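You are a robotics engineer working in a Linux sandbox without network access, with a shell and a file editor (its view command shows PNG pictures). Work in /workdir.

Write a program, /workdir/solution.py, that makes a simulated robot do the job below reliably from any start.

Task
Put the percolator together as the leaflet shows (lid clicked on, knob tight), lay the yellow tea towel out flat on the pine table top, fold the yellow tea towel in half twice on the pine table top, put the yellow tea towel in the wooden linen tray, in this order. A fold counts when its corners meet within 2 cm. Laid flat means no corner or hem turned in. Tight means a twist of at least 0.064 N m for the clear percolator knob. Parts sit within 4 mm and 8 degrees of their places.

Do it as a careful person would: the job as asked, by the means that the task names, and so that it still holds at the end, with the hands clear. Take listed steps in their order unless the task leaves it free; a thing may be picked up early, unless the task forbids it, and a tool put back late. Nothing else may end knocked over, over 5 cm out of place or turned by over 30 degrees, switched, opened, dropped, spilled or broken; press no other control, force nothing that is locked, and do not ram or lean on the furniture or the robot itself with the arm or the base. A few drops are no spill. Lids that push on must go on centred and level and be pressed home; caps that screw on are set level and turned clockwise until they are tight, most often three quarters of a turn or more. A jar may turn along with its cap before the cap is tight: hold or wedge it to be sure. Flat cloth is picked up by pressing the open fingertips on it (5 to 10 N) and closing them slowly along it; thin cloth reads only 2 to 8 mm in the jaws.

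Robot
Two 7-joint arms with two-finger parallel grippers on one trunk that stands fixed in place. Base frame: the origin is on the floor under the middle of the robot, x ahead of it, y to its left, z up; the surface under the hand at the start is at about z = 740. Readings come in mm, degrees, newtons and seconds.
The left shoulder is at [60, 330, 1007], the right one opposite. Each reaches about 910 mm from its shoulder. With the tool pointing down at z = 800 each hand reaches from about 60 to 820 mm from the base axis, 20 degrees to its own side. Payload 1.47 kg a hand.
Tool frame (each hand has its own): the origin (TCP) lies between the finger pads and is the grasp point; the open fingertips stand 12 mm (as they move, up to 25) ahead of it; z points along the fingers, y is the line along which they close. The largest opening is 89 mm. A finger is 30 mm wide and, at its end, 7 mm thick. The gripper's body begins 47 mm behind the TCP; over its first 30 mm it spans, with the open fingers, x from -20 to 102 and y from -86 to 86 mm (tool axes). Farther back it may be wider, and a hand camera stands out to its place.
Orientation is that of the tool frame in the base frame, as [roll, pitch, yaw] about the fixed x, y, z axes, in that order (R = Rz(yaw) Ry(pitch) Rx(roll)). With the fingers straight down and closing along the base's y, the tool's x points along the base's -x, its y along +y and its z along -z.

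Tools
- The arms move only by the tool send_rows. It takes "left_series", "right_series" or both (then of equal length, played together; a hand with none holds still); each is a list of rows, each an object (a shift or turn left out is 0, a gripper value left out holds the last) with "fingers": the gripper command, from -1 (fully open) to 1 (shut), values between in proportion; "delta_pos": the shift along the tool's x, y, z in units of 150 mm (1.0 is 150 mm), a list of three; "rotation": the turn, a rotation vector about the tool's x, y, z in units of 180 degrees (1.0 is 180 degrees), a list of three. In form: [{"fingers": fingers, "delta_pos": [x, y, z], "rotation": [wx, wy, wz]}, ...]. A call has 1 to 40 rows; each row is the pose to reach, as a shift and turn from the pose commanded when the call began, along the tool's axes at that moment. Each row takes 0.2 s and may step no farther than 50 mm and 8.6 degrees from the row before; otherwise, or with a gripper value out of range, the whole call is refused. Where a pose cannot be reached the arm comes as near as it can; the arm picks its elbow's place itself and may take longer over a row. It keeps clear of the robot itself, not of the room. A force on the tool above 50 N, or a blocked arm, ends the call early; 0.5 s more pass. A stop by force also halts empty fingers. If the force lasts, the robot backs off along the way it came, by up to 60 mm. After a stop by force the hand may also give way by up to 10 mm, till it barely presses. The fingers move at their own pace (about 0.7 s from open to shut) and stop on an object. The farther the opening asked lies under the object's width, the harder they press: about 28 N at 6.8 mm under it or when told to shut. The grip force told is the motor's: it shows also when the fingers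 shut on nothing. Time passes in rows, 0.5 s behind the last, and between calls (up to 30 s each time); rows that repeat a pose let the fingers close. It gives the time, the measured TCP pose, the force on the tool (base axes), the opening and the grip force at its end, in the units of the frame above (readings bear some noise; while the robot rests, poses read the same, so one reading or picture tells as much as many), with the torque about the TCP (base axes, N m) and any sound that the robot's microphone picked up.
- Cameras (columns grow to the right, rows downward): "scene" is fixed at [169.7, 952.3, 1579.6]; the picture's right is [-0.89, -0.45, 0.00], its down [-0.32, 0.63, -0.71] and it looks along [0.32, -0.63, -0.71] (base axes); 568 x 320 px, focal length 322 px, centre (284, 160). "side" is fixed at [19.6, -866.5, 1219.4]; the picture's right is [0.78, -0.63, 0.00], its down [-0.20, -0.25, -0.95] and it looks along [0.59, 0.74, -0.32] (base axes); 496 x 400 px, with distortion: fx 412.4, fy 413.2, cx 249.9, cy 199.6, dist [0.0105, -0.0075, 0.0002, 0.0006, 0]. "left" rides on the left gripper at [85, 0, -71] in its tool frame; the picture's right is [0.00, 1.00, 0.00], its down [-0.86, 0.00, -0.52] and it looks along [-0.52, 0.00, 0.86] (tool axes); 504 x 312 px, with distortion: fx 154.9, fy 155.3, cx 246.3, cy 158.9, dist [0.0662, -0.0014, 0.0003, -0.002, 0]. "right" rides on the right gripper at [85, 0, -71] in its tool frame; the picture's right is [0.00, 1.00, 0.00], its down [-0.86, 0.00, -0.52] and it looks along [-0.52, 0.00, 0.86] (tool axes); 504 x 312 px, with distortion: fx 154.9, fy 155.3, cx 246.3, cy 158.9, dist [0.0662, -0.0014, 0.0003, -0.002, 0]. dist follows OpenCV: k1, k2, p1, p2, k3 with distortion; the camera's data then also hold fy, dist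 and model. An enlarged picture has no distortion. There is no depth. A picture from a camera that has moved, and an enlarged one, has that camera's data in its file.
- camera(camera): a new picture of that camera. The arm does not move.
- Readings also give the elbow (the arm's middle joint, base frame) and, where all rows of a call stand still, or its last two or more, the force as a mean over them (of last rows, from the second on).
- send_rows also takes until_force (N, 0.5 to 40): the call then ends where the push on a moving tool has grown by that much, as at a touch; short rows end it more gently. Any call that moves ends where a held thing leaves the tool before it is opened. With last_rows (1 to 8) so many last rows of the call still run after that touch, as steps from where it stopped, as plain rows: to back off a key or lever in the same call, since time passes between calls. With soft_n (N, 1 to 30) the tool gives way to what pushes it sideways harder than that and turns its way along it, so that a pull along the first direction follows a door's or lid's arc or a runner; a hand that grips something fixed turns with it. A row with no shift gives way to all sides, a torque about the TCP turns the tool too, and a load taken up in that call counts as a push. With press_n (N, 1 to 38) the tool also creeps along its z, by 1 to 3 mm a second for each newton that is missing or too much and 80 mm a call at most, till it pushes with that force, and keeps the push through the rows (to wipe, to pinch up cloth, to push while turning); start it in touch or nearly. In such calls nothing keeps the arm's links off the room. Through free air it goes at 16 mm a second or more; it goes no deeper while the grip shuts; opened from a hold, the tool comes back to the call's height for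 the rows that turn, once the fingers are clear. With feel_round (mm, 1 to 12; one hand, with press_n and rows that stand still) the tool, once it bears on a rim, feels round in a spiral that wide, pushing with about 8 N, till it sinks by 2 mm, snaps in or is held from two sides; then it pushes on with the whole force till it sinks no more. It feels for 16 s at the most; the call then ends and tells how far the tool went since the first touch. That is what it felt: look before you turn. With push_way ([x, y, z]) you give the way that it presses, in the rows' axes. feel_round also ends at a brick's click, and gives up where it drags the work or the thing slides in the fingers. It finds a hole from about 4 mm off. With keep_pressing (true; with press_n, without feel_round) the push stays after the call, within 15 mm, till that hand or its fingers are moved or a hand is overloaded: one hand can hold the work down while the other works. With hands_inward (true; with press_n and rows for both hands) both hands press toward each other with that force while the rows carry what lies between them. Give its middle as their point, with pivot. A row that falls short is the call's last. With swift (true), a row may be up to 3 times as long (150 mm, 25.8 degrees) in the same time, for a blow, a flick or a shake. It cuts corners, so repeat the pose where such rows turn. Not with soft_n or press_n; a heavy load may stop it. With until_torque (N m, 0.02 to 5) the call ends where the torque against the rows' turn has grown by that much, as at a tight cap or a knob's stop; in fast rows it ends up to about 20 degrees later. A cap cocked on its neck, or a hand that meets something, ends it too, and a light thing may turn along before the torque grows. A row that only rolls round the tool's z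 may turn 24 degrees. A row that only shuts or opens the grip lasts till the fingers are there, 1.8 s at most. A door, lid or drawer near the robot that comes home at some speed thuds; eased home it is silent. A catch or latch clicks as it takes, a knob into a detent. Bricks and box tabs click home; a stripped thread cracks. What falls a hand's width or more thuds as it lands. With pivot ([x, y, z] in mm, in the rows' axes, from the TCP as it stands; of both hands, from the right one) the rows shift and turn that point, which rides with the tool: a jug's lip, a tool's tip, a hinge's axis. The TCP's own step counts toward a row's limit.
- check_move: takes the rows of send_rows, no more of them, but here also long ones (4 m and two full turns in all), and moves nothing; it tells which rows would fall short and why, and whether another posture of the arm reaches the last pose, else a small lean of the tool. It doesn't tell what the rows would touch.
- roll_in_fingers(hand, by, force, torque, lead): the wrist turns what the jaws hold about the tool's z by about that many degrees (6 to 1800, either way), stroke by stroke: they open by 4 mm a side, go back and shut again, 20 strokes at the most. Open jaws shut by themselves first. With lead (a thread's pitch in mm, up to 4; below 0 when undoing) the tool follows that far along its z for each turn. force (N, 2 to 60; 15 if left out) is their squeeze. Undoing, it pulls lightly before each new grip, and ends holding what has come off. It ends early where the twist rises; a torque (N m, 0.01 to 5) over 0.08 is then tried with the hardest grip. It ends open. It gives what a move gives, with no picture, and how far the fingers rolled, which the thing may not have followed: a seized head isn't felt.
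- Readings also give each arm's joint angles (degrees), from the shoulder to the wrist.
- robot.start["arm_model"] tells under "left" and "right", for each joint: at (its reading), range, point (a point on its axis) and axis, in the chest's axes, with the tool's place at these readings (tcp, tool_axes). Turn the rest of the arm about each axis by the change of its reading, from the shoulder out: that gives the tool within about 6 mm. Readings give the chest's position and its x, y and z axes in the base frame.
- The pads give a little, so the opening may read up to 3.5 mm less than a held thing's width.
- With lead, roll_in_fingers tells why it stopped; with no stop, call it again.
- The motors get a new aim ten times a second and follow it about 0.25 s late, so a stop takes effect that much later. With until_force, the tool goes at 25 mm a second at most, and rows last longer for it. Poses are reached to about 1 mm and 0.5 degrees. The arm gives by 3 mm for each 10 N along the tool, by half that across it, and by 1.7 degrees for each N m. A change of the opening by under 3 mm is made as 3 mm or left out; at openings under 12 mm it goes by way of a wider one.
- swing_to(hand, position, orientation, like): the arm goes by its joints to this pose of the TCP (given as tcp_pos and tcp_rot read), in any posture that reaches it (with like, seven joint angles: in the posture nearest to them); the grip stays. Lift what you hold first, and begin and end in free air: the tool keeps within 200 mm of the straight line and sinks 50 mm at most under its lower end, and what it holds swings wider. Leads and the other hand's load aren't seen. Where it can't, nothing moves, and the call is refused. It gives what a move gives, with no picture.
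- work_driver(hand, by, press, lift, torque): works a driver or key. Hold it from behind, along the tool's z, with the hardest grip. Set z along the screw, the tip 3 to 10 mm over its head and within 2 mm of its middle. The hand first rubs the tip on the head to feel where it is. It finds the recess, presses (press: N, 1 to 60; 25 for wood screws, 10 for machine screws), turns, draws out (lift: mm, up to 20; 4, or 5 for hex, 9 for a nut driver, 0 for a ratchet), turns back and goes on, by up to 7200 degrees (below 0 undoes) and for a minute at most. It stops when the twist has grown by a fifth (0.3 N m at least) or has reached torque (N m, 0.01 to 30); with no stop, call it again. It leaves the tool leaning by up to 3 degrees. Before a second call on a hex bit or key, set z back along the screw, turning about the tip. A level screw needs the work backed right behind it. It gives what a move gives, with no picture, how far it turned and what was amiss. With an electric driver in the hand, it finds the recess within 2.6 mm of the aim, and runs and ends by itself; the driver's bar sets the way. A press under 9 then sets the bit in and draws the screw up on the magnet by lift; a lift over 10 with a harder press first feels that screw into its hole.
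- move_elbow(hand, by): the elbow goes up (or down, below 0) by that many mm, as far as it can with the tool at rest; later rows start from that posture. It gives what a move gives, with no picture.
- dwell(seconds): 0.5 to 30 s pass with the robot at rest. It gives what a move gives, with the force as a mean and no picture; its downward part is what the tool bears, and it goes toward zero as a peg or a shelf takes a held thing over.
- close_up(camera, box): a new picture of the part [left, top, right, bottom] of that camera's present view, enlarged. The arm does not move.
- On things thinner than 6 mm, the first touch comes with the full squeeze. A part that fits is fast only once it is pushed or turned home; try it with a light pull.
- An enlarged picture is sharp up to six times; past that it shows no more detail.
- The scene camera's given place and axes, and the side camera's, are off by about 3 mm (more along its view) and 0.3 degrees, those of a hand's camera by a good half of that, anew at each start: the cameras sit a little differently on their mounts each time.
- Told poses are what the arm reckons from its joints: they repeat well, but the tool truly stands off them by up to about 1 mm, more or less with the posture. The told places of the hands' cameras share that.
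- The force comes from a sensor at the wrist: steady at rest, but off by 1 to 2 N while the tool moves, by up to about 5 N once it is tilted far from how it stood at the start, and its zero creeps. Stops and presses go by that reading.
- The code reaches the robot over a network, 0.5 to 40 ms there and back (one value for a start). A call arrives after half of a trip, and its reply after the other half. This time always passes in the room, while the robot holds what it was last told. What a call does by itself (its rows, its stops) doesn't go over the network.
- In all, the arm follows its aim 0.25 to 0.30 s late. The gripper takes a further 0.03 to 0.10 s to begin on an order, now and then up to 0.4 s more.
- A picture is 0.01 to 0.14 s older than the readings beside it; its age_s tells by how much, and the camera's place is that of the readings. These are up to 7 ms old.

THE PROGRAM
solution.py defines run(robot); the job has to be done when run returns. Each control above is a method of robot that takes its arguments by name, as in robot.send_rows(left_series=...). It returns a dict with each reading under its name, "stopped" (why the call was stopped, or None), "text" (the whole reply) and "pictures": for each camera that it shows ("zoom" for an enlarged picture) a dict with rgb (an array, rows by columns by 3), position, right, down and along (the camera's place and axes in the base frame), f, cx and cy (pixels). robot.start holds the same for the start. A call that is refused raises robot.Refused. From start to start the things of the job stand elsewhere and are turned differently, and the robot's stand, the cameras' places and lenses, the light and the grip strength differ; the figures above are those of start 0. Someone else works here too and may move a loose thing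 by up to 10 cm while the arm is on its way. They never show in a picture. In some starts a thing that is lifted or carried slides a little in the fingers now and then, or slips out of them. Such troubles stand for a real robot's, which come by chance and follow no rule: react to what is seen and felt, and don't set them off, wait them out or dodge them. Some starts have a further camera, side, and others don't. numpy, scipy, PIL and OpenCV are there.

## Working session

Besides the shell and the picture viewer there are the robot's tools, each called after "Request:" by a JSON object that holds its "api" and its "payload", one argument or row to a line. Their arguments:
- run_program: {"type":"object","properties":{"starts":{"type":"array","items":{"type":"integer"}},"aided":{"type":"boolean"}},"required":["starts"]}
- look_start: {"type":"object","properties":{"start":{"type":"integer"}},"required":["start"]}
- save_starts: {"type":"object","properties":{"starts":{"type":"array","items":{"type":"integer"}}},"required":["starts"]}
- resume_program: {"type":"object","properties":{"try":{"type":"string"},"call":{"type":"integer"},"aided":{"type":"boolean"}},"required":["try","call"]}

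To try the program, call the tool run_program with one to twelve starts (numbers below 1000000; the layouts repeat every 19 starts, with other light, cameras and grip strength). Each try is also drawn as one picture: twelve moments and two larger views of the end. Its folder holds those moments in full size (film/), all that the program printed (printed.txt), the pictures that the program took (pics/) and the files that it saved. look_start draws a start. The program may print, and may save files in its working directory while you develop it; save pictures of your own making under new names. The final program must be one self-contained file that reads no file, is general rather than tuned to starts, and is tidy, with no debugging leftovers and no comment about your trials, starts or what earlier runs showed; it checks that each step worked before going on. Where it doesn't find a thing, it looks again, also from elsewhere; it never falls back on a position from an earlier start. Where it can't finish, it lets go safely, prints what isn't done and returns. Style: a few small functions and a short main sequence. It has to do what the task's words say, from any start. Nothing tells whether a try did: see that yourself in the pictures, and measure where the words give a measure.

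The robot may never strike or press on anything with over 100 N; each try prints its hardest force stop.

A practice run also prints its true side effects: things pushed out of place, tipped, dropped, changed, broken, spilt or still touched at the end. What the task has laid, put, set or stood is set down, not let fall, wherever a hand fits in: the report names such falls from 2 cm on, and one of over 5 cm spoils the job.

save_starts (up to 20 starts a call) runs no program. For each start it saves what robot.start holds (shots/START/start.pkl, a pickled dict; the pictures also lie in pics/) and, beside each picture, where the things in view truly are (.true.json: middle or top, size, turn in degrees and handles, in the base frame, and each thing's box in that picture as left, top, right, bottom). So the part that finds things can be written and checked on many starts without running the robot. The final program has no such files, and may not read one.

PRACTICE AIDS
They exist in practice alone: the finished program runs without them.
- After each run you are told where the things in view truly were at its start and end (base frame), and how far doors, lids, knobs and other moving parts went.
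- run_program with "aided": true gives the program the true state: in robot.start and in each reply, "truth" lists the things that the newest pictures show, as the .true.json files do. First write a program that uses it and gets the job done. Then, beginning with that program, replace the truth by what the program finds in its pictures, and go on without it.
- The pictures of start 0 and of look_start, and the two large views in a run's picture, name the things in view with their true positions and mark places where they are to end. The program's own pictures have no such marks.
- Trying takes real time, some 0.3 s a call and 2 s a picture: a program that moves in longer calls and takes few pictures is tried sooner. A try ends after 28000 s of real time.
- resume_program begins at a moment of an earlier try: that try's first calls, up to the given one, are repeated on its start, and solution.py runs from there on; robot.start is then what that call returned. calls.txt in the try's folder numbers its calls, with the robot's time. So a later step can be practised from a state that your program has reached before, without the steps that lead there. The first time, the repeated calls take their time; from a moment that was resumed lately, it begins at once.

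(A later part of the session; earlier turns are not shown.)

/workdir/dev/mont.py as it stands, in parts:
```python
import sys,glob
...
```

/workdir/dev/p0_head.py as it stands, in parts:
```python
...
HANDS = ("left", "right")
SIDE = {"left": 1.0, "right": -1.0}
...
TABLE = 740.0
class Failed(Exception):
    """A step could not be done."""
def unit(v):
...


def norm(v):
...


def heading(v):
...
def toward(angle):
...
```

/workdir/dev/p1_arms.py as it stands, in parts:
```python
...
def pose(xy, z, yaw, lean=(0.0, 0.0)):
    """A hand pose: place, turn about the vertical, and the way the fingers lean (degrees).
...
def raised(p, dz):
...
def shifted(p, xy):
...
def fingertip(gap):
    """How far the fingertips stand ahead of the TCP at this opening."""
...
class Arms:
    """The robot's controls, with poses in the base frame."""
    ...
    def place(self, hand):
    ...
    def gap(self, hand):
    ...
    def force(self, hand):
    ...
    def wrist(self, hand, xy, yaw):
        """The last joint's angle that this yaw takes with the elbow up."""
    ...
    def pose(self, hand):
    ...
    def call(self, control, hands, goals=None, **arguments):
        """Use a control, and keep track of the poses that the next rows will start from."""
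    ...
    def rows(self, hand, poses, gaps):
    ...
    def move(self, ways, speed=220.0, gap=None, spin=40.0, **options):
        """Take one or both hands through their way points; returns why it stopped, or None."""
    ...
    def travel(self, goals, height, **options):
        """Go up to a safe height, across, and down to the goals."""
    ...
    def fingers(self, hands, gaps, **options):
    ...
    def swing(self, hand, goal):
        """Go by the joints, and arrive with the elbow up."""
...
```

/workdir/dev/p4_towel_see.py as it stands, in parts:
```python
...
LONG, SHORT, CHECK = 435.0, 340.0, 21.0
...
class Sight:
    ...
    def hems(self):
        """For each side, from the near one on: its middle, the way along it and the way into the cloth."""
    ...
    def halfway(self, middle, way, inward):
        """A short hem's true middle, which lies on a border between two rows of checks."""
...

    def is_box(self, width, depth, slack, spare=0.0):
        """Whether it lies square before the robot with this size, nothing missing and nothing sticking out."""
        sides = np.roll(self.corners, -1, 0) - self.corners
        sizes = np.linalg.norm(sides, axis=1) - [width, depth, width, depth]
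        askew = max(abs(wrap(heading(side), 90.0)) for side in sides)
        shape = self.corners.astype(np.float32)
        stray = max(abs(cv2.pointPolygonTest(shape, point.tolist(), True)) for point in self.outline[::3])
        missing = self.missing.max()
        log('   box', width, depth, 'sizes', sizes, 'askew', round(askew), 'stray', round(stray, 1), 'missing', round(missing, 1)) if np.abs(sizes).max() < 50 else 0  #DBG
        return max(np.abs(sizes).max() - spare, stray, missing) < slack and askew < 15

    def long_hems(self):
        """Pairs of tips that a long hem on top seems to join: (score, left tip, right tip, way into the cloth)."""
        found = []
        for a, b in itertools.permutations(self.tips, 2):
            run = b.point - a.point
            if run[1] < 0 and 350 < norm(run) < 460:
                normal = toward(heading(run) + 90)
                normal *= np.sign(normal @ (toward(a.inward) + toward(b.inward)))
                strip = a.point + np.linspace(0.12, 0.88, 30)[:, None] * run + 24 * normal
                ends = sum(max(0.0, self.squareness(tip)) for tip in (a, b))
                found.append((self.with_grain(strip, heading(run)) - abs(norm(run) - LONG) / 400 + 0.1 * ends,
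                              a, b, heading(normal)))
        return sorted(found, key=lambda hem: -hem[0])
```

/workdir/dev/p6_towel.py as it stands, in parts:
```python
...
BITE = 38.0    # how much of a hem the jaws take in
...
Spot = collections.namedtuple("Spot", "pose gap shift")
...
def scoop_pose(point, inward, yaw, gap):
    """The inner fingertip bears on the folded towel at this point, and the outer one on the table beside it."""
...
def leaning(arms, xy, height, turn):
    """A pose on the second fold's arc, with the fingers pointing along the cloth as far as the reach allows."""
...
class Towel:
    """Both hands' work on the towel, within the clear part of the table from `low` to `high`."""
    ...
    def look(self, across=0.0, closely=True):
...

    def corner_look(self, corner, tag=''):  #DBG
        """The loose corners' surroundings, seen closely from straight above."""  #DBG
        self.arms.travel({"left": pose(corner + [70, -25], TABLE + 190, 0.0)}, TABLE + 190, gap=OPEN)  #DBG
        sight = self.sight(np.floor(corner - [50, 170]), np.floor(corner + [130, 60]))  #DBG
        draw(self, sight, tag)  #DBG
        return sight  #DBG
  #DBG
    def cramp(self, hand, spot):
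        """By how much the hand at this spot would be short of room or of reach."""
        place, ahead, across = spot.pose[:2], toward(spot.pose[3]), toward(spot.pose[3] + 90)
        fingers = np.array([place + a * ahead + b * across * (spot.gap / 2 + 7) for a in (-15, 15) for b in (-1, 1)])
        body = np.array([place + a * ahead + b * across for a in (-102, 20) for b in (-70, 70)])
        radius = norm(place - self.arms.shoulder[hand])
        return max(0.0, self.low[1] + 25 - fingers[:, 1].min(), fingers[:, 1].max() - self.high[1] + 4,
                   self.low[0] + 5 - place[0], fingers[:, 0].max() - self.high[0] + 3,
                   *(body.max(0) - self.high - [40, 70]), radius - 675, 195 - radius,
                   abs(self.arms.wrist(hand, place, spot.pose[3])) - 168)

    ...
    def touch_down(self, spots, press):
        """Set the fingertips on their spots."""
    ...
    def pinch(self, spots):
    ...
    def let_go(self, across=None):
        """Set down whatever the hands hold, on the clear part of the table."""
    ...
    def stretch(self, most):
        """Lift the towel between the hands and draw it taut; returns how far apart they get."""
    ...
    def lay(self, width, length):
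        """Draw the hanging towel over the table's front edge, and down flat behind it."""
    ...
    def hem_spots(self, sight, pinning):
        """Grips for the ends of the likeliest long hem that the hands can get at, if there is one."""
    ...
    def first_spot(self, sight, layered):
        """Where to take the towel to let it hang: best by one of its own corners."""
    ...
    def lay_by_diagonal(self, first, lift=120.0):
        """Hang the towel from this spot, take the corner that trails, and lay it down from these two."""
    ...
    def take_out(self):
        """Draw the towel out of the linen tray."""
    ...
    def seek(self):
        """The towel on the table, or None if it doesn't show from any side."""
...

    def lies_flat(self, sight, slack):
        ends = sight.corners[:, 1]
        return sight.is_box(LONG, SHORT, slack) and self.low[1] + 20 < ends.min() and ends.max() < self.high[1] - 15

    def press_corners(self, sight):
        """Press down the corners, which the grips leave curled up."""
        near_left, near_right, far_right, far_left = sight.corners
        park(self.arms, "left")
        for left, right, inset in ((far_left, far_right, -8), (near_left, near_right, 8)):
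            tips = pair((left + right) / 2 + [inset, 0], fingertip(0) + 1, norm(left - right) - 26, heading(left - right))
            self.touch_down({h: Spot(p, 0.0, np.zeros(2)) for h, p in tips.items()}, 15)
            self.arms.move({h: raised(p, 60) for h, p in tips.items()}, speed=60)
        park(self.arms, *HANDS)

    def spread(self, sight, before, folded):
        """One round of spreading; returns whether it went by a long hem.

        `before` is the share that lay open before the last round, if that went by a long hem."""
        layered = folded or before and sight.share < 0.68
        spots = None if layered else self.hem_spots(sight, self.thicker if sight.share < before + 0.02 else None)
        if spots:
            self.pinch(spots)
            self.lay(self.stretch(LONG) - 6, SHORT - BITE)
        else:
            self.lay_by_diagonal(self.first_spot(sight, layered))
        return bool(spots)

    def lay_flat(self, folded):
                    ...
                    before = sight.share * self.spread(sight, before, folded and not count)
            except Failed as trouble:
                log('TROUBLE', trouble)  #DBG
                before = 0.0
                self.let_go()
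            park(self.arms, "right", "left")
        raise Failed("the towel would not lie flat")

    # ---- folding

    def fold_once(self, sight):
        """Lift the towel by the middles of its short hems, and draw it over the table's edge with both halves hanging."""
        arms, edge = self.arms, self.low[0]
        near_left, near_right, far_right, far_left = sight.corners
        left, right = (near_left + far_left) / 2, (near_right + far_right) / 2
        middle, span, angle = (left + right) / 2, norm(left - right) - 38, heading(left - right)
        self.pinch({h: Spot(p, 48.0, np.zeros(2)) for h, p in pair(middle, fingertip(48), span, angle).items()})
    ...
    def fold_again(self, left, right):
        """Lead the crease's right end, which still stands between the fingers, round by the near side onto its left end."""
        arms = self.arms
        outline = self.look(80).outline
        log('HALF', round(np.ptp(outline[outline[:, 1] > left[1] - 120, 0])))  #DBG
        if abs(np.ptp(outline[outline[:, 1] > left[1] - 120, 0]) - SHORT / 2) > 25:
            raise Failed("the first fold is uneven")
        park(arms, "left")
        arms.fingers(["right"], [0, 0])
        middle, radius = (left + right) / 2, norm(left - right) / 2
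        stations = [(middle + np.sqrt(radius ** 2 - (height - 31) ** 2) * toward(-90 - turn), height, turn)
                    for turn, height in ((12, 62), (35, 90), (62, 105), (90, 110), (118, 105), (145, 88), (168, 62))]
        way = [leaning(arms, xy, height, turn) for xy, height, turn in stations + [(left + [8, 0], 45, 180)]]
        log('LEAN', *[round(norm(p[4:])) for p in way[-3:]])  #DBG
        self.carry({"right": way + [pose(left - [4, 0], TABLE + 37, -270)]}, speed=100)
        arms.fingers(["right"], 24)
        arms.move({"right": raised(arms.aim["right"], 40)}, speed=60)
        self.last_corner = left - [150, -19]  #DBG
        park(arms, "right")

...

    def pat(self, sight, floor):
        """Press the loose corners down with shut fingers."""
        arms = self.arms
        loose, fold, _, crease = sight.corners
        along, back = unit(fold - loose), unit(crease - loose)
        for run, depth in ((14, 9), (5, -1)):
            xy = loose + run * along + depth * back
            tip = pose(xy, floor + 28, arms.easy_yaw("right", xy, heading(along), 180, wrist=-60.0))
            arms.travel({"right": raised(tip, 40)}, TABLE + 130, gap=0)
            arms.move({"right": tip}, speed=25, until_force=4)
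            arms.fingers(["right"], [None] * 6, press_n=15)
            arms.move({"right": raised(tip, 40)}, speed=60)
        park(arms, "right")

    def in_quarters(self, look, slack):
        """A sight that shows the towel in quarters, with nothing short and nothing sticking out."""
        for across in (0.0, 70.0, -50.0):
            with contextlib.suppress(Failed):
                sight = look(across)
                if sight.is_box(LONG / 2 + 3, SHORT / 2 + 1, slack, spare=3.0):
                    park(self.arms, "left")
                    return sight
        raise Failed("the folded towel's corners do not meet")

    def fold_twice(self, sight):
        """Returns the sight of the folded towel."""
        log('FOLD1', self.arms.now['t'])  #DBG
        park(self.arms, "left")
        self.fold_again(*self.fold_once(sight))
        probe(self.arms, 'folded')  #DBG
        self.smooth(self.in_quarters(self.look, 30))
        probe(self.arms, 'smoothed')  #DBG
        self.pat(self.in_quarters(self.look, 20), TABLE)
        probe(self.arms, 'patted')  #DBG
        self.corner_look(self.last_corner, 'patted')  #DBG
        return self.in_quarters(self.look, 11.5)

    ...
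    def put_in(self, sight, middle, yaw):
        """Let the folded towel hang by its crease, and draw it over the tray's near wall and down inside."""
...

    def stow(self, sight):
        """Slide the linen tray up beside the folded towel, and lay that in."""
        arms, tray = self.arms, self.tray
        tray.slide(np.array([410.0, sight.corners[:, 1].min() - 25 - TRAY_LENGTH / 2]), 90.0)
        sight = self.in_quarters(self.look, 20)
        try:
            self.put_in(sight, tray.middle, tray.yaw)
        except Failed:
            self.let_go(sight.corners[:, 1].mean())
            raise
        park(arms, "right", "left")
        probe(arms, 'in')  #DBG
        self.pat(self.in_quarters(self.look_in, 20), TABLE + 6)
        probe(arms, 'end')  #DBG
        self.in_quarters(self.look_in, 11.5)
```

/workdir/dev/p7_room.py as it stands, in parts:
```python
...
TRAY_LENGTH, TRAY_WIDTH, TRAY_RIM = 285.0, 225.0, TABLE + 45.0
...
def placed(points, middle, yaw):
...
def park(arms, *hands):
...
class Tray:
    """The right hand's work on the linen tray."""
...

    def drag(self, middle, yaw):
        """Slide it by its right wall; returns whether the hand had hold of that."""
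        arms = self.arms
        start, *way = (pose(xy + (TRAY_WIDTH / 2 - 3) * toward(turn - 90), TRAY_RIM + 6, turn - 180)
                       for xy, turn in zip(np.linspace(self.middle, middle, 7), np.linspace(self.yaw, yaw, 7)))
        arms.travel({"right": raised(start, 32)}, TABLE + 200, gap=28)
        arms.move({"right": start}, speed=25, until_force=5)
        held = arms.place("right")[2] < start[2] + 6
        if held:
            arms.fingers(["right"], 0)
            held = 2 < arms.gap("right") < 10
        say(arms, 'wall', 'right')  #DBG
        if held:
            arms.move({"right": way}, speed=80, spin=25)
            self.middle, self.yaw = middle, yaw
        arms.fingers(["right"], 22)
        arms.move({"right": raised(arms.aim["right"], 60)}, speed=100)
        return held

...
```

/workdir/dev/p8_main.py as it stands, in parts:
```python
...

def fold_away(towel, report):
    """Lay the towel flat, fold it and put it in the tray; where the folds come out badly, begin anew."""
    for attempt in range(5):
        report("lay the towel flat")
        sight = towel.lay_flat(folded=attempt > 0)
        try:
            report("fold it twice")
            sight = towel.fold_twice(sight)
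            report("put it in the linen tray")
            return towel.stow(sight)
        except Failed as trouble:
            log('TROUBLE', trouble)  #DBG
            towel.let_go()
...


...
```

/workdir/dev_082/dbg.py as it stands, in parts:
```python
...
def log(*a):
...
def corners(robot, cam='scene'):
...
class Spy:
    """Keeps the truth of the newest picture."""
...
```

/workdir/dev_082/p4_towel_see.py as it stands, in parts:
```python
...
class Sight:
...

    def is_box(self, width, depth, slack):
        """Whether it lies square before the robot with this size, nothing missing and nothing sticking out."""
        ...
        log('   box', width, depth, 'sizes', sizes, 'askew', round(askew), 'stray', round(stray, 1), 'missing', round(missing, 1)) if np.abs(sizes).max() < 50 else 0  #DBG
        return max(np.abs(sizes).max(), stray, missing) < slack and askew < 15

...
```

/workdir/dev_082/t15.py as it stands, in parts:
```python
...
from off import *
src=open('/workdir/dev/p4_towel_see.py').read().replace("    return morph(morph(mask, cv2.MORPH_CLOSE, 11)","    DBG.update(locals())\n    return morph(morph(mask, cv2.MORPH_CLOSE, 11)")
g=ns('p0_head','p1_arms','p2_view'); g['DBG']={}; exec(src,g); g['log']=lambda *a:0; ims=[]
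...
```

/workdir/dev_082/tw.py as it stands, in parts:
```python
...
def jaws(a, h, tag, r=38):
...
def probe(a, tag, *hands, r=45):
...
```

```bash
cd /workdir; cat > dev/t35.py <<'E'
import glob,re,sys,numpy as np
R=[]
for d in sorted(glob.glob('runs/08[345]_start*')):
    L=[l[8:].strip() for l in open(d+'/log.txt')]; st=None
    for l in L:
        w=l.split()
        if l.startswith('P ') and len(w)>6:
            st=None
            if w[1] in('patted','end'):
                c=np.array([[int(k) for k in p.split(',')] for p in w[3:7]]); D=c[:,None]-c[None]
                st=[w[1][0],np.linalg.norm(D,axis=2).max(),np.linalg.norm(D[...,:2],axis=2).max(),d[5:].replace('_start','/'),[]]; R.append(st)
        elif l.startswith('box 2') and st:
            n=[float(k) for k in re.findall(r'-?\d+\.?\d*',l)]; st[4].append('%d,%d,%d,%d s%d m%d'%(*np.round(np.array(n[2:6])+[n[0]-217.5,n[1]-170]*2),round(n[7]),round(n[8])))
        elif l.startswith('TRAY') or l.startswith('TROUBLE'): st=None
for k in 'pe':
    for r in sorted([r for r in R if r[0]==k and r[4]],key=lambda r:r[1]):
        if r[1]>13.5 : print(k,'%d/%d'%(r[1],r[2]),r[3],r[4][0], '|' , r[4][-1] if len(r[4])>1 else '')
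    print([r[4][0] for r in R if r[0]==k and r[4] and r[1]<=13.5])
E
python3 dev/t35.py
```

```text
p 13/8 085/42 0,-4,5,-1 s4 m3 | 
p 13/11 084/36 2,-4,2,7 s5 m6 | 
p 13/9 084/28 3,-5,-2,7 s4 m4 | 
p 14/14 085/48 9,-5,5,14 s9 m13 | 13,-5,2,15 s10 m15
p 14/12 085/41 8,-2,-4,-3 s5 m6 | 
p 14/12 084/27 5,-4,4,13 s7 m5 | 
p 14/14 084/30 5,5,-1,7 s4 m6 | 
p 15/10 085/55 5,-3,0,-1 s5 m4 | 
p 15/14 084/31 7,-8,-2,16 s6 m10 | 
p 15/15 085/44 4,-5,-1,9 s7 m11 | 
p 15/6 084/43 1,3,-1,-1 s5 m6 | 
p 16/16 085/47 8,-8,-1,9 s10 m14 | 8,-8,-1,10 s10 m14
p 16/11 085/41 6,-5,-1,-3 s4 m4 | 
p 16/13 084/29 2,-4,1,12 s6 m4 | 
p 17/10 085/46 2,-1,-3,-4 s3 m4 | 
p 18/18 084/37 8,6,1,-2 s5 m8 | 
p 18/16 085/41 -3,-7,2,3 s5 m4 | 
p 19/19 085/38 7,-2,0,0 s5 m7 | 
p 20/14 085/42 8,-3,0,-3 s6 m5 | 
p 22/19 083/20 4,5,3,7 s5 m7 | 
p 24/24 085/48 9,-8,1,18 s9 m7 | 8,-8,1,18 s8 m6
p 24/23 085/47 7,-7,0,20 s7 m8 | 6,-7,0,20 s6 m8
p 27/20 085/48 12,-4,3,12 s14 m18 | 12,-5,4,12 s13 m17
p 33/33 085/42 14,-4,7,0 s5 m5 | 
p 38/38 085/38 11,-3,-3,18 s12 m13 | 10,-3,-3,17 s12 m13
p 41/41 084/27 14,-6,1,18 s13 m17 | 14,-6,1,19 s12 m17
p 41/41 084/37 10,4,-3,14 s13 m14 | 
p 44/44 085/38 3,15,1,16 s5 m6 | 3,15,1,16 s5 m5
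p 45/45 085/38 4,15,1,16 s4 m4 | 3,16,2,16 s4 m4
p 51/51 085/42 2,-3,-4,14 s12 m14 | 3,-3,-3,14 s13 m14
['3,-1,1,-1 s2 m2', '6,2,4,2 s8 m3', '3,-2,0,-2 s3 m2', '0,0,2,-2 s4 m4', '2,-1,0,1 s4 m4', '1,-8,-2,10 s5 m5', '2,-2,1,-2 s5 m2', '2,2,-1,0 s6 m6', '4,-4,0,8 s6 m3', '6,5,0,-1 s6 m6', '0,-4,-1,4 s6 m2', '1,-2,0,-2 s3 m5', '3,-4,0,2 s6 m3', '3,-2,3,2 s5 m2', '3,-2,2,-4 s3 m2', '2,-6,2,8 s4 m3', '10,-4,0,4 s6 m6', '5,-2,-3,-1 s6 m3', '4,-2,-3,3 s6 m4']
e 14/7 084/28 5,-6,-2,0 s3 m3 | 
e 14/11 084/30 4,-6,-1,-4 s4 m2 | 
e 14/11 084/33 6,-3,-1,-2 s4 m6 | 
e 14/9 084/29 7,-3,2,-3 s4 m4 | 
e 15/9 084/21 4,-1,0,-4 s3 m4 | 
e 15/11 085/55 11,-2,-1,5 s7 m9 | 
e 15/14 084/37 12,-7,2,7 s11 m14 | 11,-6,1,4 s10 m11
e 16/16 085/41 -2,-3,0,-4 s3 m4 | 
e 17/17 083/19 12,-4,-1,7 s8 m11 | 
e 17/12 083/20 3,-4,2,1 s4 m6 | 
e 19/13 085/42 6,-6,6,-3 s10 m5 | 
e 21/12 084/43 0,-7,0,0 s4 m6 | 
e 21/20 085/41 13,-4,-6,17 s9 m13 | 13,-3,-5,17 s10 m12
e 23/23 085/40 14,-11,-7,16 s12 m18 | 12,-14,-5,20 s12 m18
e 23/17 085/46 11,-5,-3,7 s6 m10 | 
e 24/19 085/39 6,-8,-1,16 s7 m8 | 6,-8,0,15 s8 m10
e 25/20 085/42 12,-4,1,5 s8 m13 | 11,-4,0,4 s8 m14
e 38/38 085/42 16,-3,9,9 s11 m15 | 16,-3,9,9 s11 m16
['8,6,-2,-20 s14 m8', '6,-2,3,4 s5 m4', '6,-2,2,-6 s3 m5', '1,0,1,-5 s4 m5', '5,-4,1,-7 s4 m5', '11,-2,5,2 s5 m8', '9,-4,-2,5 s5 m7', '5,-4,2,2 s5 m5', '6,-3,0,0 s4 m7', '4,-4,3,-1 s4 m4', '2,-5,4,3 s4 m3', '5,-1,-1,1 s3 m5', '3,-6,4,4 s4 m3', '10,-2,1,-3 s3 m5', '6,-3,-4,3 s5 m8']
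```

```bash
cd /workdir; cp -r dev dev_085; python3 - <<'E'
import re
def sub(s,a,b):
    assert s.count(a)==1,(s.count(a),a)
    return s.replace(a,b)
p='dev/p4_towel_see.py'; s=open(p).read()
s=sub(s,'def is_box(self, width, depth, slack, spare=0.0):','def is_box(self, width, depth, slack):')
s=sub(s,'np.abs(sizes).max() - spare,','np.abs(sizes).max(),')
s=sub(s,'''    def long_hems(self):''','''    def hems_show(self, slack):
        """Whether it is of full size close to each hem, so that no end of one is turned under."""
        spans = [np.ptp(self.span(middle + 20 * inward, way)) for middle, way, inward in self.hems()]
        log('   spans', np.subtract(spans, [LONG, SHORT] * 2), 'missing', self.missing)  #DBG
        return min(np.subtract(spans, [LONG, SHORT] * 2)) > -slack

    def long_hems(self):''')
open(p,'w').write(s)

p='dev/p6_towel.py'; s=open(p).read()
s=sub(s,'radius - 675, 195 - radius,','radius - 675, 214 - radius,')
a=s.index('    def lies_flat('); b=s.index('    def spread(')
s=s[:a]+'''    def lies_flat(self, sight, slack):
        ends = sight.corners[:, 1]
        return (sight.is_box(LONG, SHORT - 3, slack + 2) and sight.hems_show(slack + 3) and sight.missing.max() < slack
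                and self.low[1] + 20 < ends.min() and ends.max() < self.high[1] - 15)

    def brush_corners(self, sight):
        """Stroke out the corners that are turned in on an otherwise open towel; returns whether it did any."""
        arms, brushed = self.arms, False
        for corner, hand, missing in zip(sight.corners, ("left", "right", "right", "left"), sight.missing):
            way = unit(corner - sight.corners.mean(0))
            ends = [Spot(pose(corner - 12 * way, TABLE + 29, heading(way) + 90 + 180 * k), 0.0, None) for k in range(-2, 3)]
            end = min(ends, key=lambda s: 50 * self.cramp(hand, s) + abs(arms.wrist(hand, s.pose, s.pose[3])))
            if missing > 12 and not self.cramp(hand, end):
                log('BRUSH', hand, end.pose)  #DBG
                park(arms, "left")
                start = shifted(end.pose, -55 * way)
                arms.travel({hand: raised(start, 20)}, TABLE + 200, gap=0)
                arms.move({hand: raised(start, -4)}, speed=25, until_force=2)
                lift = arms.place(hand)[2] + 2.5 - start[2]
                arms.move({hand: [raised(start, lift), raised(end.pose, lift)]}, speed=40)
                arms.fingers([hand], [None] * 6, press_n=6)
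                arms.move({hand: raised(end.pose, 60)}, speed=60)
                park(arms, hand)
                brushed = True
        return brushed

'''+s[b:]
a=s.index('    def spread('); b=s.index('    # ---- folding')
s=s[:a]+'''    def spread(self, sight, before, by_corner):
        """One round of spreading; returns whether it went by a long hem.

        `before` is the share that lay open before the last round, if that went by a long hem."""
        layered = by_corner or before and sight.share < 0.68
        spots = None if layered else self.hem_spots(sight, self.thicker if sight.share < before + 0.02 else None)
        if spots:
            self.pinch(spots)
            self.lay(self.stretch(LONG) - 6, SHORT - BITE)
        else:
            self.lay_by_diagonal(self.first_spot(sight, layered))
        return bool(spots)

    def lay_flat(self, folded):
        """Spread it out, round after round, till it lies flat and square; returns that sight of it."""
        before, slack, mishaps = 0.0, 10.0, 0
        for count in range(40):
            try:
                sight = self.seek()
                if sight and sight.is_box(LONG, SHORT, 45) and self.brush_corners(sight):
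                    sight = self.look()
                if not sight:
                    self.take_out()
                elif self.lies_flat(sight, slack):
                    return sight
                else:
                    slack += 0.8 * (sight.share > 0.95)
                    before = sight.share * self.spread(sight, before, folded and not count or mishaps % 3 == 2)
                mishaps = 0
            except Failed as trouble:
                log('TROUBLE', trouble)  #DBG
                before, mishaps = 0.0, mishaps + 1
                self.let_go()
            park(self.arms, "right", "left")
        raise Failed("the towel would not lie flat")

'''+s[b:]
s=sub(s,'''        near_left, near_right, far_right, far_left = sight.corners
        left, right = (near_left + far_left) / 2, (near_right + far_right) / 2
        middle, span, angle = (left + right) / 2, norm''','''        right, left = (sight.halfway(*hem) for hem in sight.hems()[1::2])
        middle, span, angle = (left + right) / 2 + [1.5, 0], norm''')
s=sub(s,'''        way = [leaning(arms, xy, height, turn) for xy, height, turn in stations + [(left + [8, 0], 45, 180)]]
''','''        way = [leaning(arms, xy, height, turn) for xy, height, turn in stations + [(left + [6, 0], 45, 180)]]
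        short = max(6.0, 39.5 - norm(way[-1][4:]))  # an upright hand leaves the top layers farther back
''')
s=sub(s,'pose(left - [4, 0], TABLE + 37, -270)','pose(left - [short, 0], TABLE + 37, -270)')
s=sub(s,'sight.is_box(LONG / 2 + 3, SHORT / 2 + 1, slack, spare=3.0)','sight.is_box(LONG / 2, SHORT / 2 + 2, slack)')
s=sub(s,'def fold_twice(self, sight):','def fold_twice(self, sight, slack):')
s=sub(s,'self.pat(self.in_quarters(self.look, 20), TABLE)','self.pat(self.in_quarters(self.look, slack + 8), TABLE)')
s=sub(s,'return self.in_quarters(self.look, 11.5)','return self.in_quarters(self.look, slack + 0.5)')
s=sub(s,'def stow(self, sight):','def stow(self, sight, slack):')
s=sub(s,'sight = self.in_quarters(self.look, 20)','sight = self.in_quarters(self.look, slack + 8)')
s=sub(s,'self.pat(self.in_quarters(self.look_in, 20), TABLE + 6)','self.pat(self.in_quarters(self.look_in, slack + 4), TABLE + 6, tray)')
s=sub(s,'self.in_quarters(self.look_in, 11.5)','self.in_quarters(self.look_in, slack)')
s=sub(s,'def pat(self, sight, floor):','def pat(self, sight, floor, tray=None):')
s=sub(s,'''            xy = loose + run * along + depth * back
''','''            xy = loose + run * along + depth * back
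            xy = tray.off_the_walls(xy) if tray else xy
''')
s=sub(s,'''        self.last_corner = left - [150, -19]  #DBG
''','')
s=sub(s,'''        self.corner_look(self.last_corner, 'patted')  #DBG
''','')
a=s.index('    def corner_look('); b=s.index('    def cramp(')
s=s[:a]+s[b:]
open(p,'w').write(s)

p='dev/p7_room.py'; s=open(p).read()
s=sub(s,'''    def drag(self, middle, yaw):''','''    def off_the_walls(self, xy):
        """The nearest place inside that leaves room for shut fingers."""
        room = np.array([TRAY_LENGTH / 2 - 27, TRAY_WIDTH / 2 - 22])
        return placed(np.clip(placed(xy - self.middle, 0, -self.yaw), -room, room), self.middle, self.yaw)

    def drag(self, middle, yaw):''')
open(p,'w').write(s)

p='dev/p8_main.py'; s=open(p).read()
s=sub(s,'''    for attempt in range(5):
''','''    for attempt in range(ATTEMPTS):
        slack = 12.5 + 0.7 * attempt
''')
s=sub(s,'towel.fold_twice(sight)','towel.fold_twice(sight, slack)')
s=sub(s,'towel.stow(sight)','towel.stow(sight, slack)')
s=sub(s,'def fold_away(','ATTEMPTS = 7\n\n\ndef fold_away(')
open(p,'w').write(s)
E
grep -n "ZONE\|^.\{8\}shift\|TRAY" runs/085_start39/log.txt | head -5; grep -E "LOOK(9|37) " -A4 runs/085_start39/log.txt | cut -c1-120; awk '$2>270 && $2<330' runs/085_start39/calls.txt | tr '\n' ';'
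```

```text
4:[   18] shift [ 0.2  0.3 -1.5]
8:[   38] TRAY 0.67 [ 446. -254.] 8.0 [-2.  1.  0.]
10:[   51] TRAY 0.63 [ 394.  -450.5] 0.0 [-2.   2.5  0. ]
13:[   81] ZONE [ 214. -340.  604.  264.] 100.1
224:[ 2338] TRAY 0.64 [ 394.  -450.5] 0.0 [-2.   2.5  0. ]
[  361] LOOK9  area 0.99 hems [1.16]
[  361]    box 435.0 340.0 sizes [  6.2 -13.1  -1.5   1.2] askew 4 stray 17.2 missing 23.7
[  361] HEM 1.16 [(45, 0), (45, 0)]
[  377] shut t 283.8 l [537.7 200.1 766.4  86.1  -0.9   0.1] F [1.6 0.2 6.7] gap 6.5 5.0 q [  1  24  14 122 -10  36 -72]
[  377] shut t 283.8 r [ 515.4 -200.8  766.3  -91.7   -1.     0.2] F [1.4 0.  6.1] gap 4.9 4.8 q [ -9  23  24 127 -15  3
--
[ 1276] LOOK37  area 0.991 hems [1.12, 1.01]
[ 1276]    box 435.0 340.0 sizes [ 3.4 -8.5 -1.1 -3.3] askew 1 stray 15.6 missing 22.2
[ 1276] HEM 1.12 [(45, 0), (45, 0)]
[ 1292] shut t 800.2 l [537.5 195.5 766.5  87.3  -0.9  -0.1] F [1.  0.7 7.6] gap 5.7 4.1 q [  2  25  14 122 -10  36 -70]
[ 1292] shut t 800.2 r [ 531.9 -207.3  766.3  -92.3   -0.9    0.1] F [1.8 0.8 6.6] gap 4.2 2.8 q [ -8  25  23 123 -15  3
154 273.1 s send_rows;155 274.3 s send_rows;156 275.5 s send_rows;157 276.7 s send_rows;158 279.2 s send_rows;159 280.6 s send_rows;160 283.8 s send_rows;161 285.0 s send_rows;162 286.6 s send_rows;163 289.9 s send_rows;164 293.7 s send_rows;165 300.7 s send_rows;166 300.7 s camera;167 300.7 s camera;168 300.7 s close_up;169 300.7 s camera;170 300.7 s close_up;171 301.7 s send_rows;172 304.1 s send_rows;173 307.7 s send_rows;174 308.7 s swing_to;175 309.5 s swing_to;176 312.9 s send_rows;177 312.9 s camera;178 312.9 s close_up;179 313.2 s camera;180 313.2 s close_up;181 317.7 s send_rows;182 318.8 s send_rows;183 320.0 s send_rows;184 321.2 s send_rows;185 323.8 s send_rows;186 325.1 s send_rows;187 328.3 s send_rows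;
```

```bash
cd /workdir; sed -i 's/TRAY_WIDTH \/ 2 - 22\])/TRAY_WIDTH \/ 2 - 30])/' dev/p7_room.py; awk '$2>255 && $2<274' runs/085_start39/calls.txt | tr '\n' ';'; cat > dev/e52.py <<'E'
def run(robot):
    robot = Spy(robot); a = Arms(robot); a.camera_shift['left'] = np.array([0.2, 0.3, -1.5])
    tray = Tray.__new__(Tray); tray.arms, tray.middle, tray.yaw = a, np.array([394., -450.5]), 0.0; tray.aside = np.array([394., -452.5]), 0.0; tray.home = np.array([446., -254.]), 8.0
    tw = Towel(a, tray, (214, -340), (604, 264))
    s = tw.lay_flat(False); s = tw.fold_twice(s, 12.5); tw.stow(s, 12.5); log('DONE', a.now['t'])
E
./mk.sh p5_percolator.py p7_room.py p6_towel.py tw.py p8_main.py e52.py
```

```text
138 255.8 s send_rows;139 255.8 s camera;140 255.8 s camera;141 255.9 s close_up;142 255.9 s camera;143 255.9 s close_up;144 257.1 s send_rows;145 259.5 s send_rows;146 263.2 s send_rows;147 264.2 s swing_to;148 265.2 s swing_to;149 268.6 s send_rows;150 268.6 s camera;151 268.6 s close_up;152 268.9 s camera;153 268.9 s close_up;154 273.1 s send_rows;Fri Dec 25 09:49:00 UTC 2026
```

Request:
{"api": "resume_program", "payload": {
  "try": "085_start39",
  "call": 148,
  "aided": true
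}}

```text
start 39: the program crashed; ended at 648 s after 207 calls; force stops 0; side effects: linen box was pushed out of place; picture: runs/086_start39/film.png
truly, at the start (base frame, mm): percolator pot middle [595.0, 433.0, 802.0], turned -15.0 degrees; pump stem middle [396.0, 312.0, 808.0], turned -94.0 degrees; grounds basket middle [398.0, 405.0, 764.0], turned -94.0 degrees; spreader plate middle [287.0, 333.0, 750.0], turned -94.0 degrees; percolator lid middle [298.0, 458.0, 756.0], turned -94.0 degrees; clear percolator knob middle [407.0, 493.0, 758.0], turned -94.0 degrees; yellow tea towel middle [445.0, 68.0, 768.0], its own corners [[354.0, 24.0, 741.0], [444.0, 117.0, 741.0], [386.0, 158.0, 741.0], [504.0, -56.0, 741.0]], 21% lying open; pine table top top [620.0, 98.0, 740.0], turned 90.0 degrees; linen box top [448.0, -255.0, 746.0], turned -82.0 degrees; percolator leaflet middle [660.0, 111.0, 873.0], turned -95.0 degrees; wooden linen tray middle [448.0, -255.0, 762.0], turned -82.0 degrees; draining tray middle [343.0, 405.0, 746.0], turned -94.0 degrees
truly, at the end (base frame, mm): percolator pot middle [595.0, 433.0, 802.0], turned -15.0 degrees; pump stem middle [396.0, 312.0, 808.0], turned -94.0 degrees; grounds basket middle [398.0, 405.0, 764.0], turned -94.0 degrees; spreader plate middle [287.0, 333.0, 750.0], turned -94.0 degrees; percolator lid middle [298.0, 458.0, 756.0], turned -94.0 degrees; clear percolator knob middle [407.0, 493.0, 758.0], turned -94.0 degrees; yellow tea towel middle [405.0, -272.0, 751.0], its own corners [[330.0, -163.0, 750.0], [332.0, -168.0, 748.0], [304.0, -210.0, 774.0], [328.0, -167.0, 750.0]], 27% lying open; pine table top top [620.0, 98.0, 740.0], turned 90.0 degrees; linen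 box top [410.0, -275.0, 746.0], turned 0.0 degrees; wooden linen tray middle [410.0, -275.0, 762.0], turned 0.0 degrees; ginger tin middle [385.0, -635.0, 778.0], turned -95.0 degrees; nutmeg tin middle [465.0, -635.0, 778.0], turned -84.0 degrees; paprika tin middle [390.0, -730.0, 778.0], turned -86.0 degrees; moving label middle [605.0, -615.0, 815.0], turned -90.0 degrees; oregano tin middle [470.0, -730.0, 778.0], turned -93.0 degrees
Traceback (most recent call last):
  File "solution.py", line 1657, in run
    s = tw.lay_flat(False); s = tw.fold_twice(s, 12.5); tw.stow(s, 12.5); log('DONE', a.now['t'])
                                                        ~~~~~~~^^^^^^^^^
  File "solution.py", line 1510, in stow
    self.pat(self.in_quarters(self.look_in, slack + 4), TABLE + 6, tray)
             ~~~~~~~~~~~~~~~~^^^^^^^^^^^^^^^^^^^^^^^^^
  File "solution.py", line 1430, in in_quarters
    raise Failed("the folded towel's corners do not meet")
<run_path>.Failed: the folded towel's corners do not meet
```

```bash
cd /workdir; cut -c9-170 runs/086_start39/log.txt | grep -v -E "^shut|^   true|HEM|WIDTH" | sed -E 's/ +/ /g' | head -70; ./ev3.py 086; python3 dev/mont.py /tmp/a.png 4 400 $(ls runs/086_start39/p*.png | head -16)
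```

```text
LOOK1 area 0.988 hems [1.08]
 box 435.0 340.0 sizes [ 6. -13.2 -2.4 2.9] askew 4 stray 17.3 missing 24.7
 box 435.0 337.0 sizes [ 6. -10.2 -2.4 5.9] askew 4 stray 17.3 missing 24.7
P lay <544> 231,-240,741 227,183,763 533,212,762 535,-223,747 | l 532,198,770 g1.5 F-0 T-0.07,-0.01 r 534,-211,771 g2.3 F0 T-0.05,0.00
LOOK4 area 0.994 hems [1.15]
 box 435.0 340.0 sizes [ 8.5 -8.6 0.8 -1.9] askew 6 stray 9.5 missing 14.2
 box 435.0 337.0 sizes [ 8.5 -5.6 0.8 1.1] askew 6 stray 9.5 missing 14.2
P lay <542> 247,-245,741 243,170,761 536,213,763 534,-218,752 | l 536,198,771 g1.9 F1 T-0.04,-0.02 r 534,-211,772 g2.7 F1 T0.00,-0.02
LOOK7 area 0.997 hems [1.04]
 box 435.0 340.0 sizes [ 5.7 -3.5 1.6 -5.7] askew 5 stray 15.4 missing 22.3
BRUSH left [221.2 182.9 769. 221.5 0. 0. ]
LOOK8 area 1.0 hems [1.04]
 box 435.0 337.0 sizes [ 6.1 -0.2 1.3 -3.3] askew 5 stray 10.1 missing 7.4
 spans [ 6. -8. 3. -2.] missing [7.4 3.6 3.3 1.3]
FOLD1 391.5
P half <439> 325,-332,742 335,92,764 324,107,741 326,-330,741 |
LOOK9 area 0.515 hems [0.52, -0.39]
HALF 175
LEAN 35 35 30
P folded <15> 327,110,749 328,108,747 325,108,741 319,98,747 |
LOOK10 area 0.258 hems []
 box 217.5 172.0 sizes [ 2.7 1.7 -0.1 -2.8] askew 2 stray 7.0 missing 5.0
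P stroke <7> 327,115,747 328,112,745 325,113,741 322,111,747 |
P stroke <7> 327,115,747 327,112,745 325,113,741 323,112,747 |
P smoothed <7> 327,115,747 327,113,745 325,113,741 322,111,747 |
LOOK11 area 0.257 hems []
 box 217.5 172.0 sizes [ 1.7 0.6 0.7 -3.2] askew 3 stray 4.1 missing 5.3
P patted <7> 327,115,746 328,113,744 326,113,741 322,110,746 |
LOOK12 area 0.258 hems []
 box 217.5 172.0 sizes [ 1.4 0.6 1.1 -2.1] askew 3 stray 4.9 missing 3.4
TRAY 0.66 [ 394. -450.5] 0.0 [-2. 2.5 0. ]
wall t 557.8 r [ 394.6 -559.9 791.5 -179.9 0.1 0.1] F [0.1 0.3 0.3] gap 6.1 27.6 q [-60 8 25 142 -6 31 -30] 
TRAY 0.62 [ 408. -275.1] 89.0 [-2. -0.1 -1. ]
LOOK13 area 0.257 hems []
 box 217.5 172.0 sizes [ 1.5 -1. 2.1 -1.4] askew 2 stray 5.7 missing 4.0
LIFT 8.0 5.7
P in <59> 330,-163,750 332,-168,748 304,-210,774 328,-167,750 |
LOOK14 area 0.269 hems []
 box 217.5 172.0 sizes [15.8 -7.5 0.1 27.4] askew 11 stray 27.5 missing 38.4
LOOK15 area 0.269 hems []
 box 217.5 172.0 sizes [ 16.9 -13.2 1.3 32.3] askew 12 stray 28.3 missing 40.9
LOOK16 area 0.269 hems []
 box 217.5 172.0 sizes [14.9 -4.3 -0.5 24.3] askew 10 stray 27.3 missing 35.5
39: 98 99 99 100 half18 51 patted<7 xy7 z5>
```

View /tmp/a.png

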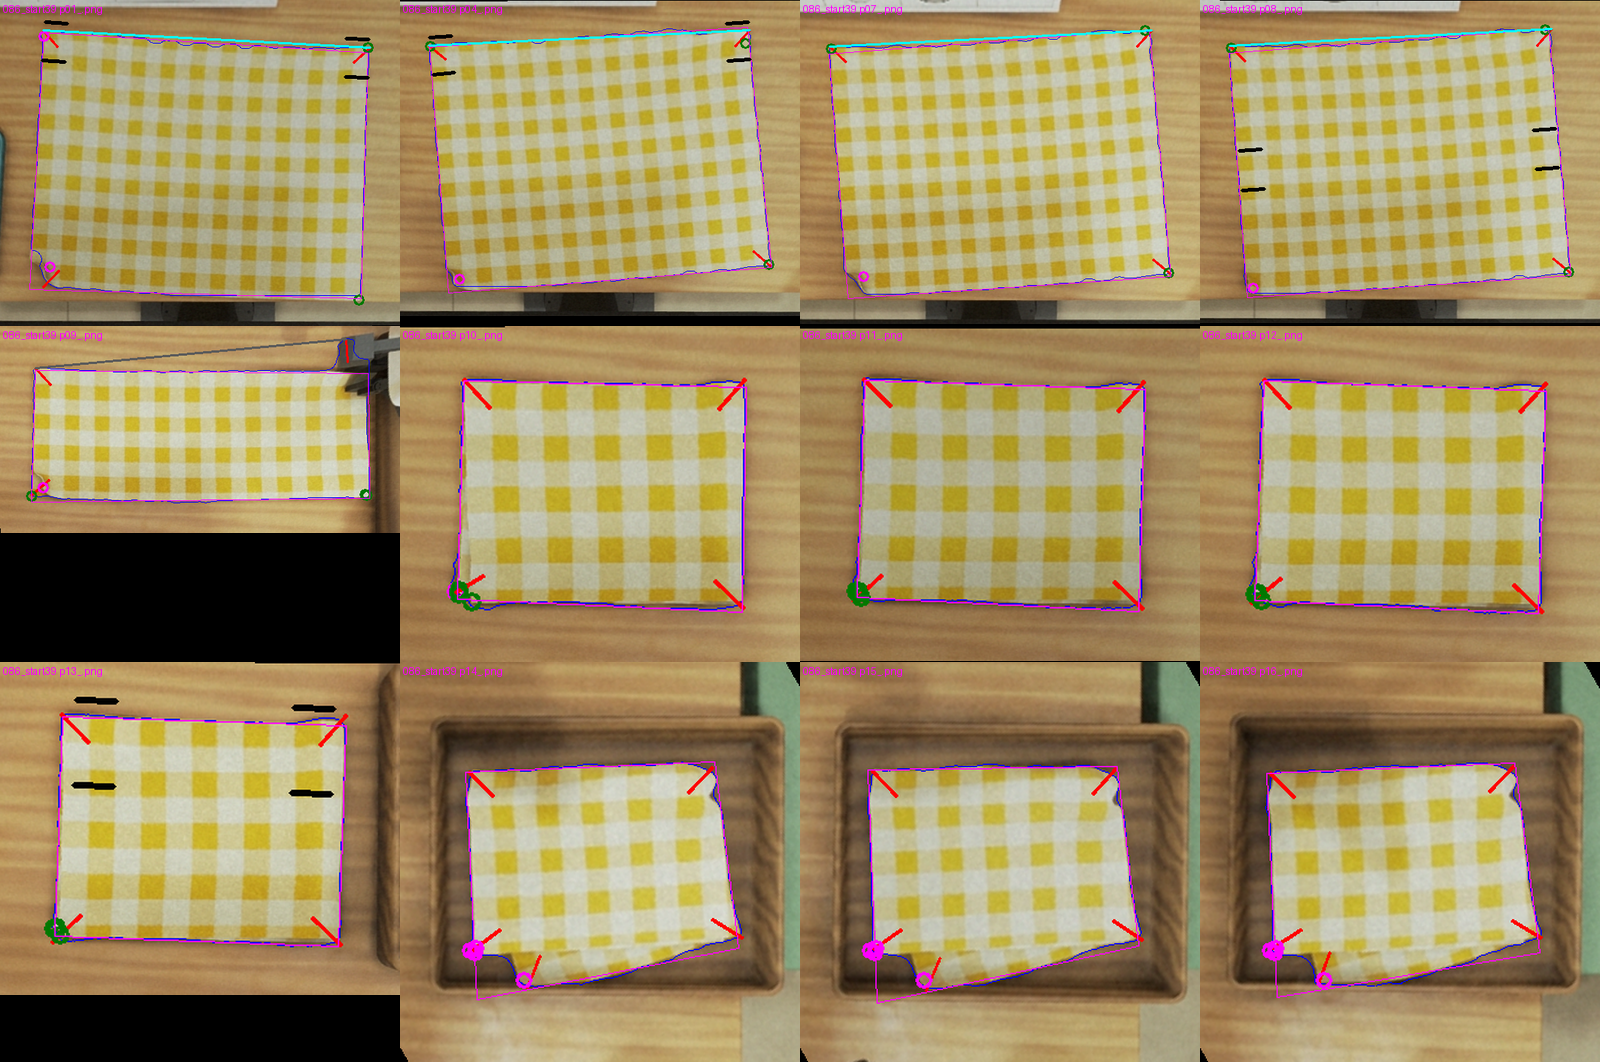

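```bash
cd /workdir; head -3 runs/086_start39/calls.txt; awk '$2>572 && $2<612' runs/086_start39/calls.txt | tr '\n' ';'; cat > dev/e53.py <<'E'
V = dict(STACK=5.3, BITE=52, PRESS=24, FULL=0)
def cop(a, h, inward):
    f, t = a.force(h), np.array(a.now[h + '_ft_torque']) * 1000
    d = -t[:2] @ toward(inward + 90) / max(f[2], 1)
    return f'{h[0]} z{a.place(h)[2]:.1f} g{a.gap(h):.1f} F{f[2]:.0f} Fin{f[:2] @ toward(inward):.1f} cop{d:.0f} tilt{a.pose(h)[4:] @ toward(inward):.1f}'
def scoop(self, sight):
    global STACK
    STACK = V['STACK']; arms = self.arms
    _, _, right, left = sight.corners
    along = unit(left - right)
    inward, gaps = heading(along) + 90, np.r_[np.linspace(V['BITE'] + 8, 14, 12), 5, 5, 5]
    points = {"left": left - 26 * along + V['BITE'] * toward(inward), "right": right + 26 * along + V['BITE'] * toward(inward)}
    strokes = {h: np.array([scoop_pose(points[h], inward, inward - 180 + 270 * SIDE[h], gap) for gap in gaps]) for h in HANDS}
    for hand in HANDS:
        arms.swing(hand, shifted(raised(strokes[hand][0], 260), 50 * SIDE[hand] * along))
    self.touch_down({h: Spot(strokes[h][0], gaps[0], np.zeros(2)) for h in HANDS}, V['PRESS'])
    log('S', *[cop(arms, h, inward) + ' |' for h in HANDS], 'want', strokes['left'][0][2].round(1), norm(strokes['left'][0][4:])); jaws(arms, 'left', 's', 45)
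    for stroke in strokes.values():
        stroke[:, 2] -= 0.3 * fingertip(gaps)
    for first, last in ((0, 4), (4, 8), (8, 15)):
        steps = np.minimum(np.arange(first, last) + 1, len(gaps) - 1)
        arms.call("send_rows", HANDS, press_n=V['PRESS'], **{
            h + "_series": arms.rows(h, raised(stroke[steps], arms.aim[h][2] - stroke[first, 2]),
                                     np.where(gaps < 13, 0.0, gaps)[first:last]) for h, stroke in strokes.items()})
        log('S', *[cop(arms, h, inward) + ' |' for h in HANDS], round(norm(strokes['left'][steps[-1]][4:]), 1)); jaws(arms, 'left', 's', 45)
    arms.call("send_rows", HANDS, **{h + "_series": arms.rows(h, [raised(arms.aim[h], 10 * k) for k in (1, 2, 3, 3)], [None] * 4) for h in HANDS})
    probe(arms, 'lift', 'left')
    if not V['FULL']:
        arms.move({h: shifted(raised(arms.aim[h], 60), (-40, 0)) for h in HANDS}, speed=110); probe(arms, 'up', 'left'); raise SystemExit
Towel.scoop = scoop
def run(robot):
    robot = Spy(robot); a = Arms(robot); a.camera_shift['left'] = np.array([0.2, 0.3, -1.5]); log(V)
    tray = Tray.__new__(Tray); tray.arms, tray.middle, tray.yaw = a, np.array([408., -275.1]), 89.0
    tw = Towel(a, tray, (214, -340), (604, 264))
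    s = tw.look(); park(a, 'left')
    try: tw.put_in(s, tray.middle, tray.yaw)
    except SystemExit: return
    probe(a, 'in')
E
./mk.sh p5_percolator.py p7_room.py p6_towel.py tw.py p8_main.py e53.py
```

```text
1 1.0 s dwell
2 3.2 s swing_to
3 4.5 s send_rows
317 575.4 s send_rows;318 576.4 s swing_to;319 579.7 s send_rows;320 579.7 s camera;321 579.8 s close_up;322 580.1 s camera;323 580.1 s close_up;324 583.6 s send_rows;325 584.4 s swing_to;326 589.9 s swing_to;327 595.5 s swing_to;328 597.7 s send_rows;329 598.9 s send_rows;330 600.1 s send_rows;331 601.2 s send_rows;332 603.8 s send_rows;333 605.8 s send_rows;334 607.2 s send_rows;335 609.5 s send_rows;336 611.6 s send_rows;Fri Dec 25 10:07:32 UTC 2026
```

Request:
{"api": "resume_program", "payload": {
  "try": "086_start39",
  "call": 318,
  "aided": true
}}

```text
start 39: the program ran to its end; ended at 617 s after 35 calls; force stops 0; side effects: linen box was pushed out of place; check towel is still touched; picture: runs/087_start39/film.png
truly, at the start (base frame, mm): percolator pot middle [595.0, 433.0, 802.0], turned -15.0 degrees; pump stem middle [396.0, 312.0, 808.0], turned -94.0 degrees; grounds basket middle [398.0, 405.0, 764.0], turned -94.0 degrees; spreader plate middle [287.0, 333.0, 750.0], turned -94.0 degrees; percolator lid middle [298.0, 458.0, 756.0], turned -94.0 degrees; clear percolator knob middle [407.0, 493.0, 758.0], turned -94.0 degrees; yellow tea towel middle [445.0, 68.0, 768.0], its own corners [[354.0, 24.0, 741.0], [444.0, 117.0, 741.0], [386.0, 158.0, 741.0], [504.0, -56.0, 741.0]], 21% lying open; pine table top top [620.0, 98.0, 740.0], turned 90.0 degrees; linen box top [448.0, -255.0, 746.0], turned -82.0 degrees; percolator leaflet middle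 [660.0, 111.0, 873.0], turned -95.0 degrees; wooden linen tray middle [448.0, -255.0, 762.0], turned -82.0 degrees; draining tray middle [343.0, 405.0, 746.0], turned -94.0 degrees
truly, at the end (base frame, mm): percolator pot middle [595.0, 433.0, 802.0], turned -15.0 degrees; pump stem middle [396.0, 312.0, 808.0], turned -94.0 degrees; grounds basket middle [398.0, 405.0, 764.0], turned -94.0 degrees; spreader plate middle [287.0, 333.0, 750.0], turned -94.0 degrees; percolator lid middle [298.0, 458.0, 756.0], turned -94.0 degrees; clear percolator knob middle [407.0, 493.0, 758.0], turned -94.0 degrees; yellow tea towel middle [361.0, 6.0, 782.0], its own corners [[317.0, 115.0, 745.0], [318.0, 112.0, 743.0], [316.0, 112.0, 741.0], [313.0, 111.0, 745.0]], 15% lying open; pine table top top [620.0, 98.0, 740.0], turned 90.0 degrees; linen box top [409.0, -276.0, 746.0], turned 0.0 degrees; wooden linen tray middle [409.0, -276.0, 762.0], turned 0.0 degrees; percolator leaflet middle [698.0, 118.0, 873.0], turned -90.0 degrees; draining tray middle [343.0, 405.0, 746.0], turned -94.0 degrees
```

```bash
cd /workdir; grep -E "^.{8}(S|P) " runs/087_start39/log.txt | cut -c9-200; python3 dev/mont.py /tmp/a.png 3 520 runs/087_start39/j*.png
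```

```text
S l z761.7 g63.1 F23 Fin2.7 cop20 tilt4.5 | r z762.8 g62.7 F23 Fin2.4 cop18 tilt4.7 | want 762.7 4.537092947944005
S l z765.1 g49.0 F20 Fin-7.8 cop-18 tilt4.0 | r z765.5 g49.8 F21 Fin-3.2 cop-4 tilt4.9 | 6.1
S l z767.4 g31.9 F24 Fin-10.2 cop-28 tilt8.3 | r z767.1 g31.9 F25 Fin-5.8 cop-14 tilt8.1 | 9.1
S l z766.6 g8.0 F23 Fin-7.2 cop-2 tilt14.3 | r z766.9 g11.8 F22 Fin-7.2 cop-0 tilt14.0 | 13.0
P lift     <6> 314,115,746   314,112,744   312,113,741   310,110,746   | l 433,84,782 g8.0 F-0 T-0.15,-0.01
P up       <6> 317,115,745   318,112,743   316,112,741   313,111,745   | l 393,84,841 g8.0 F-0 T-0.18,-0.02
```

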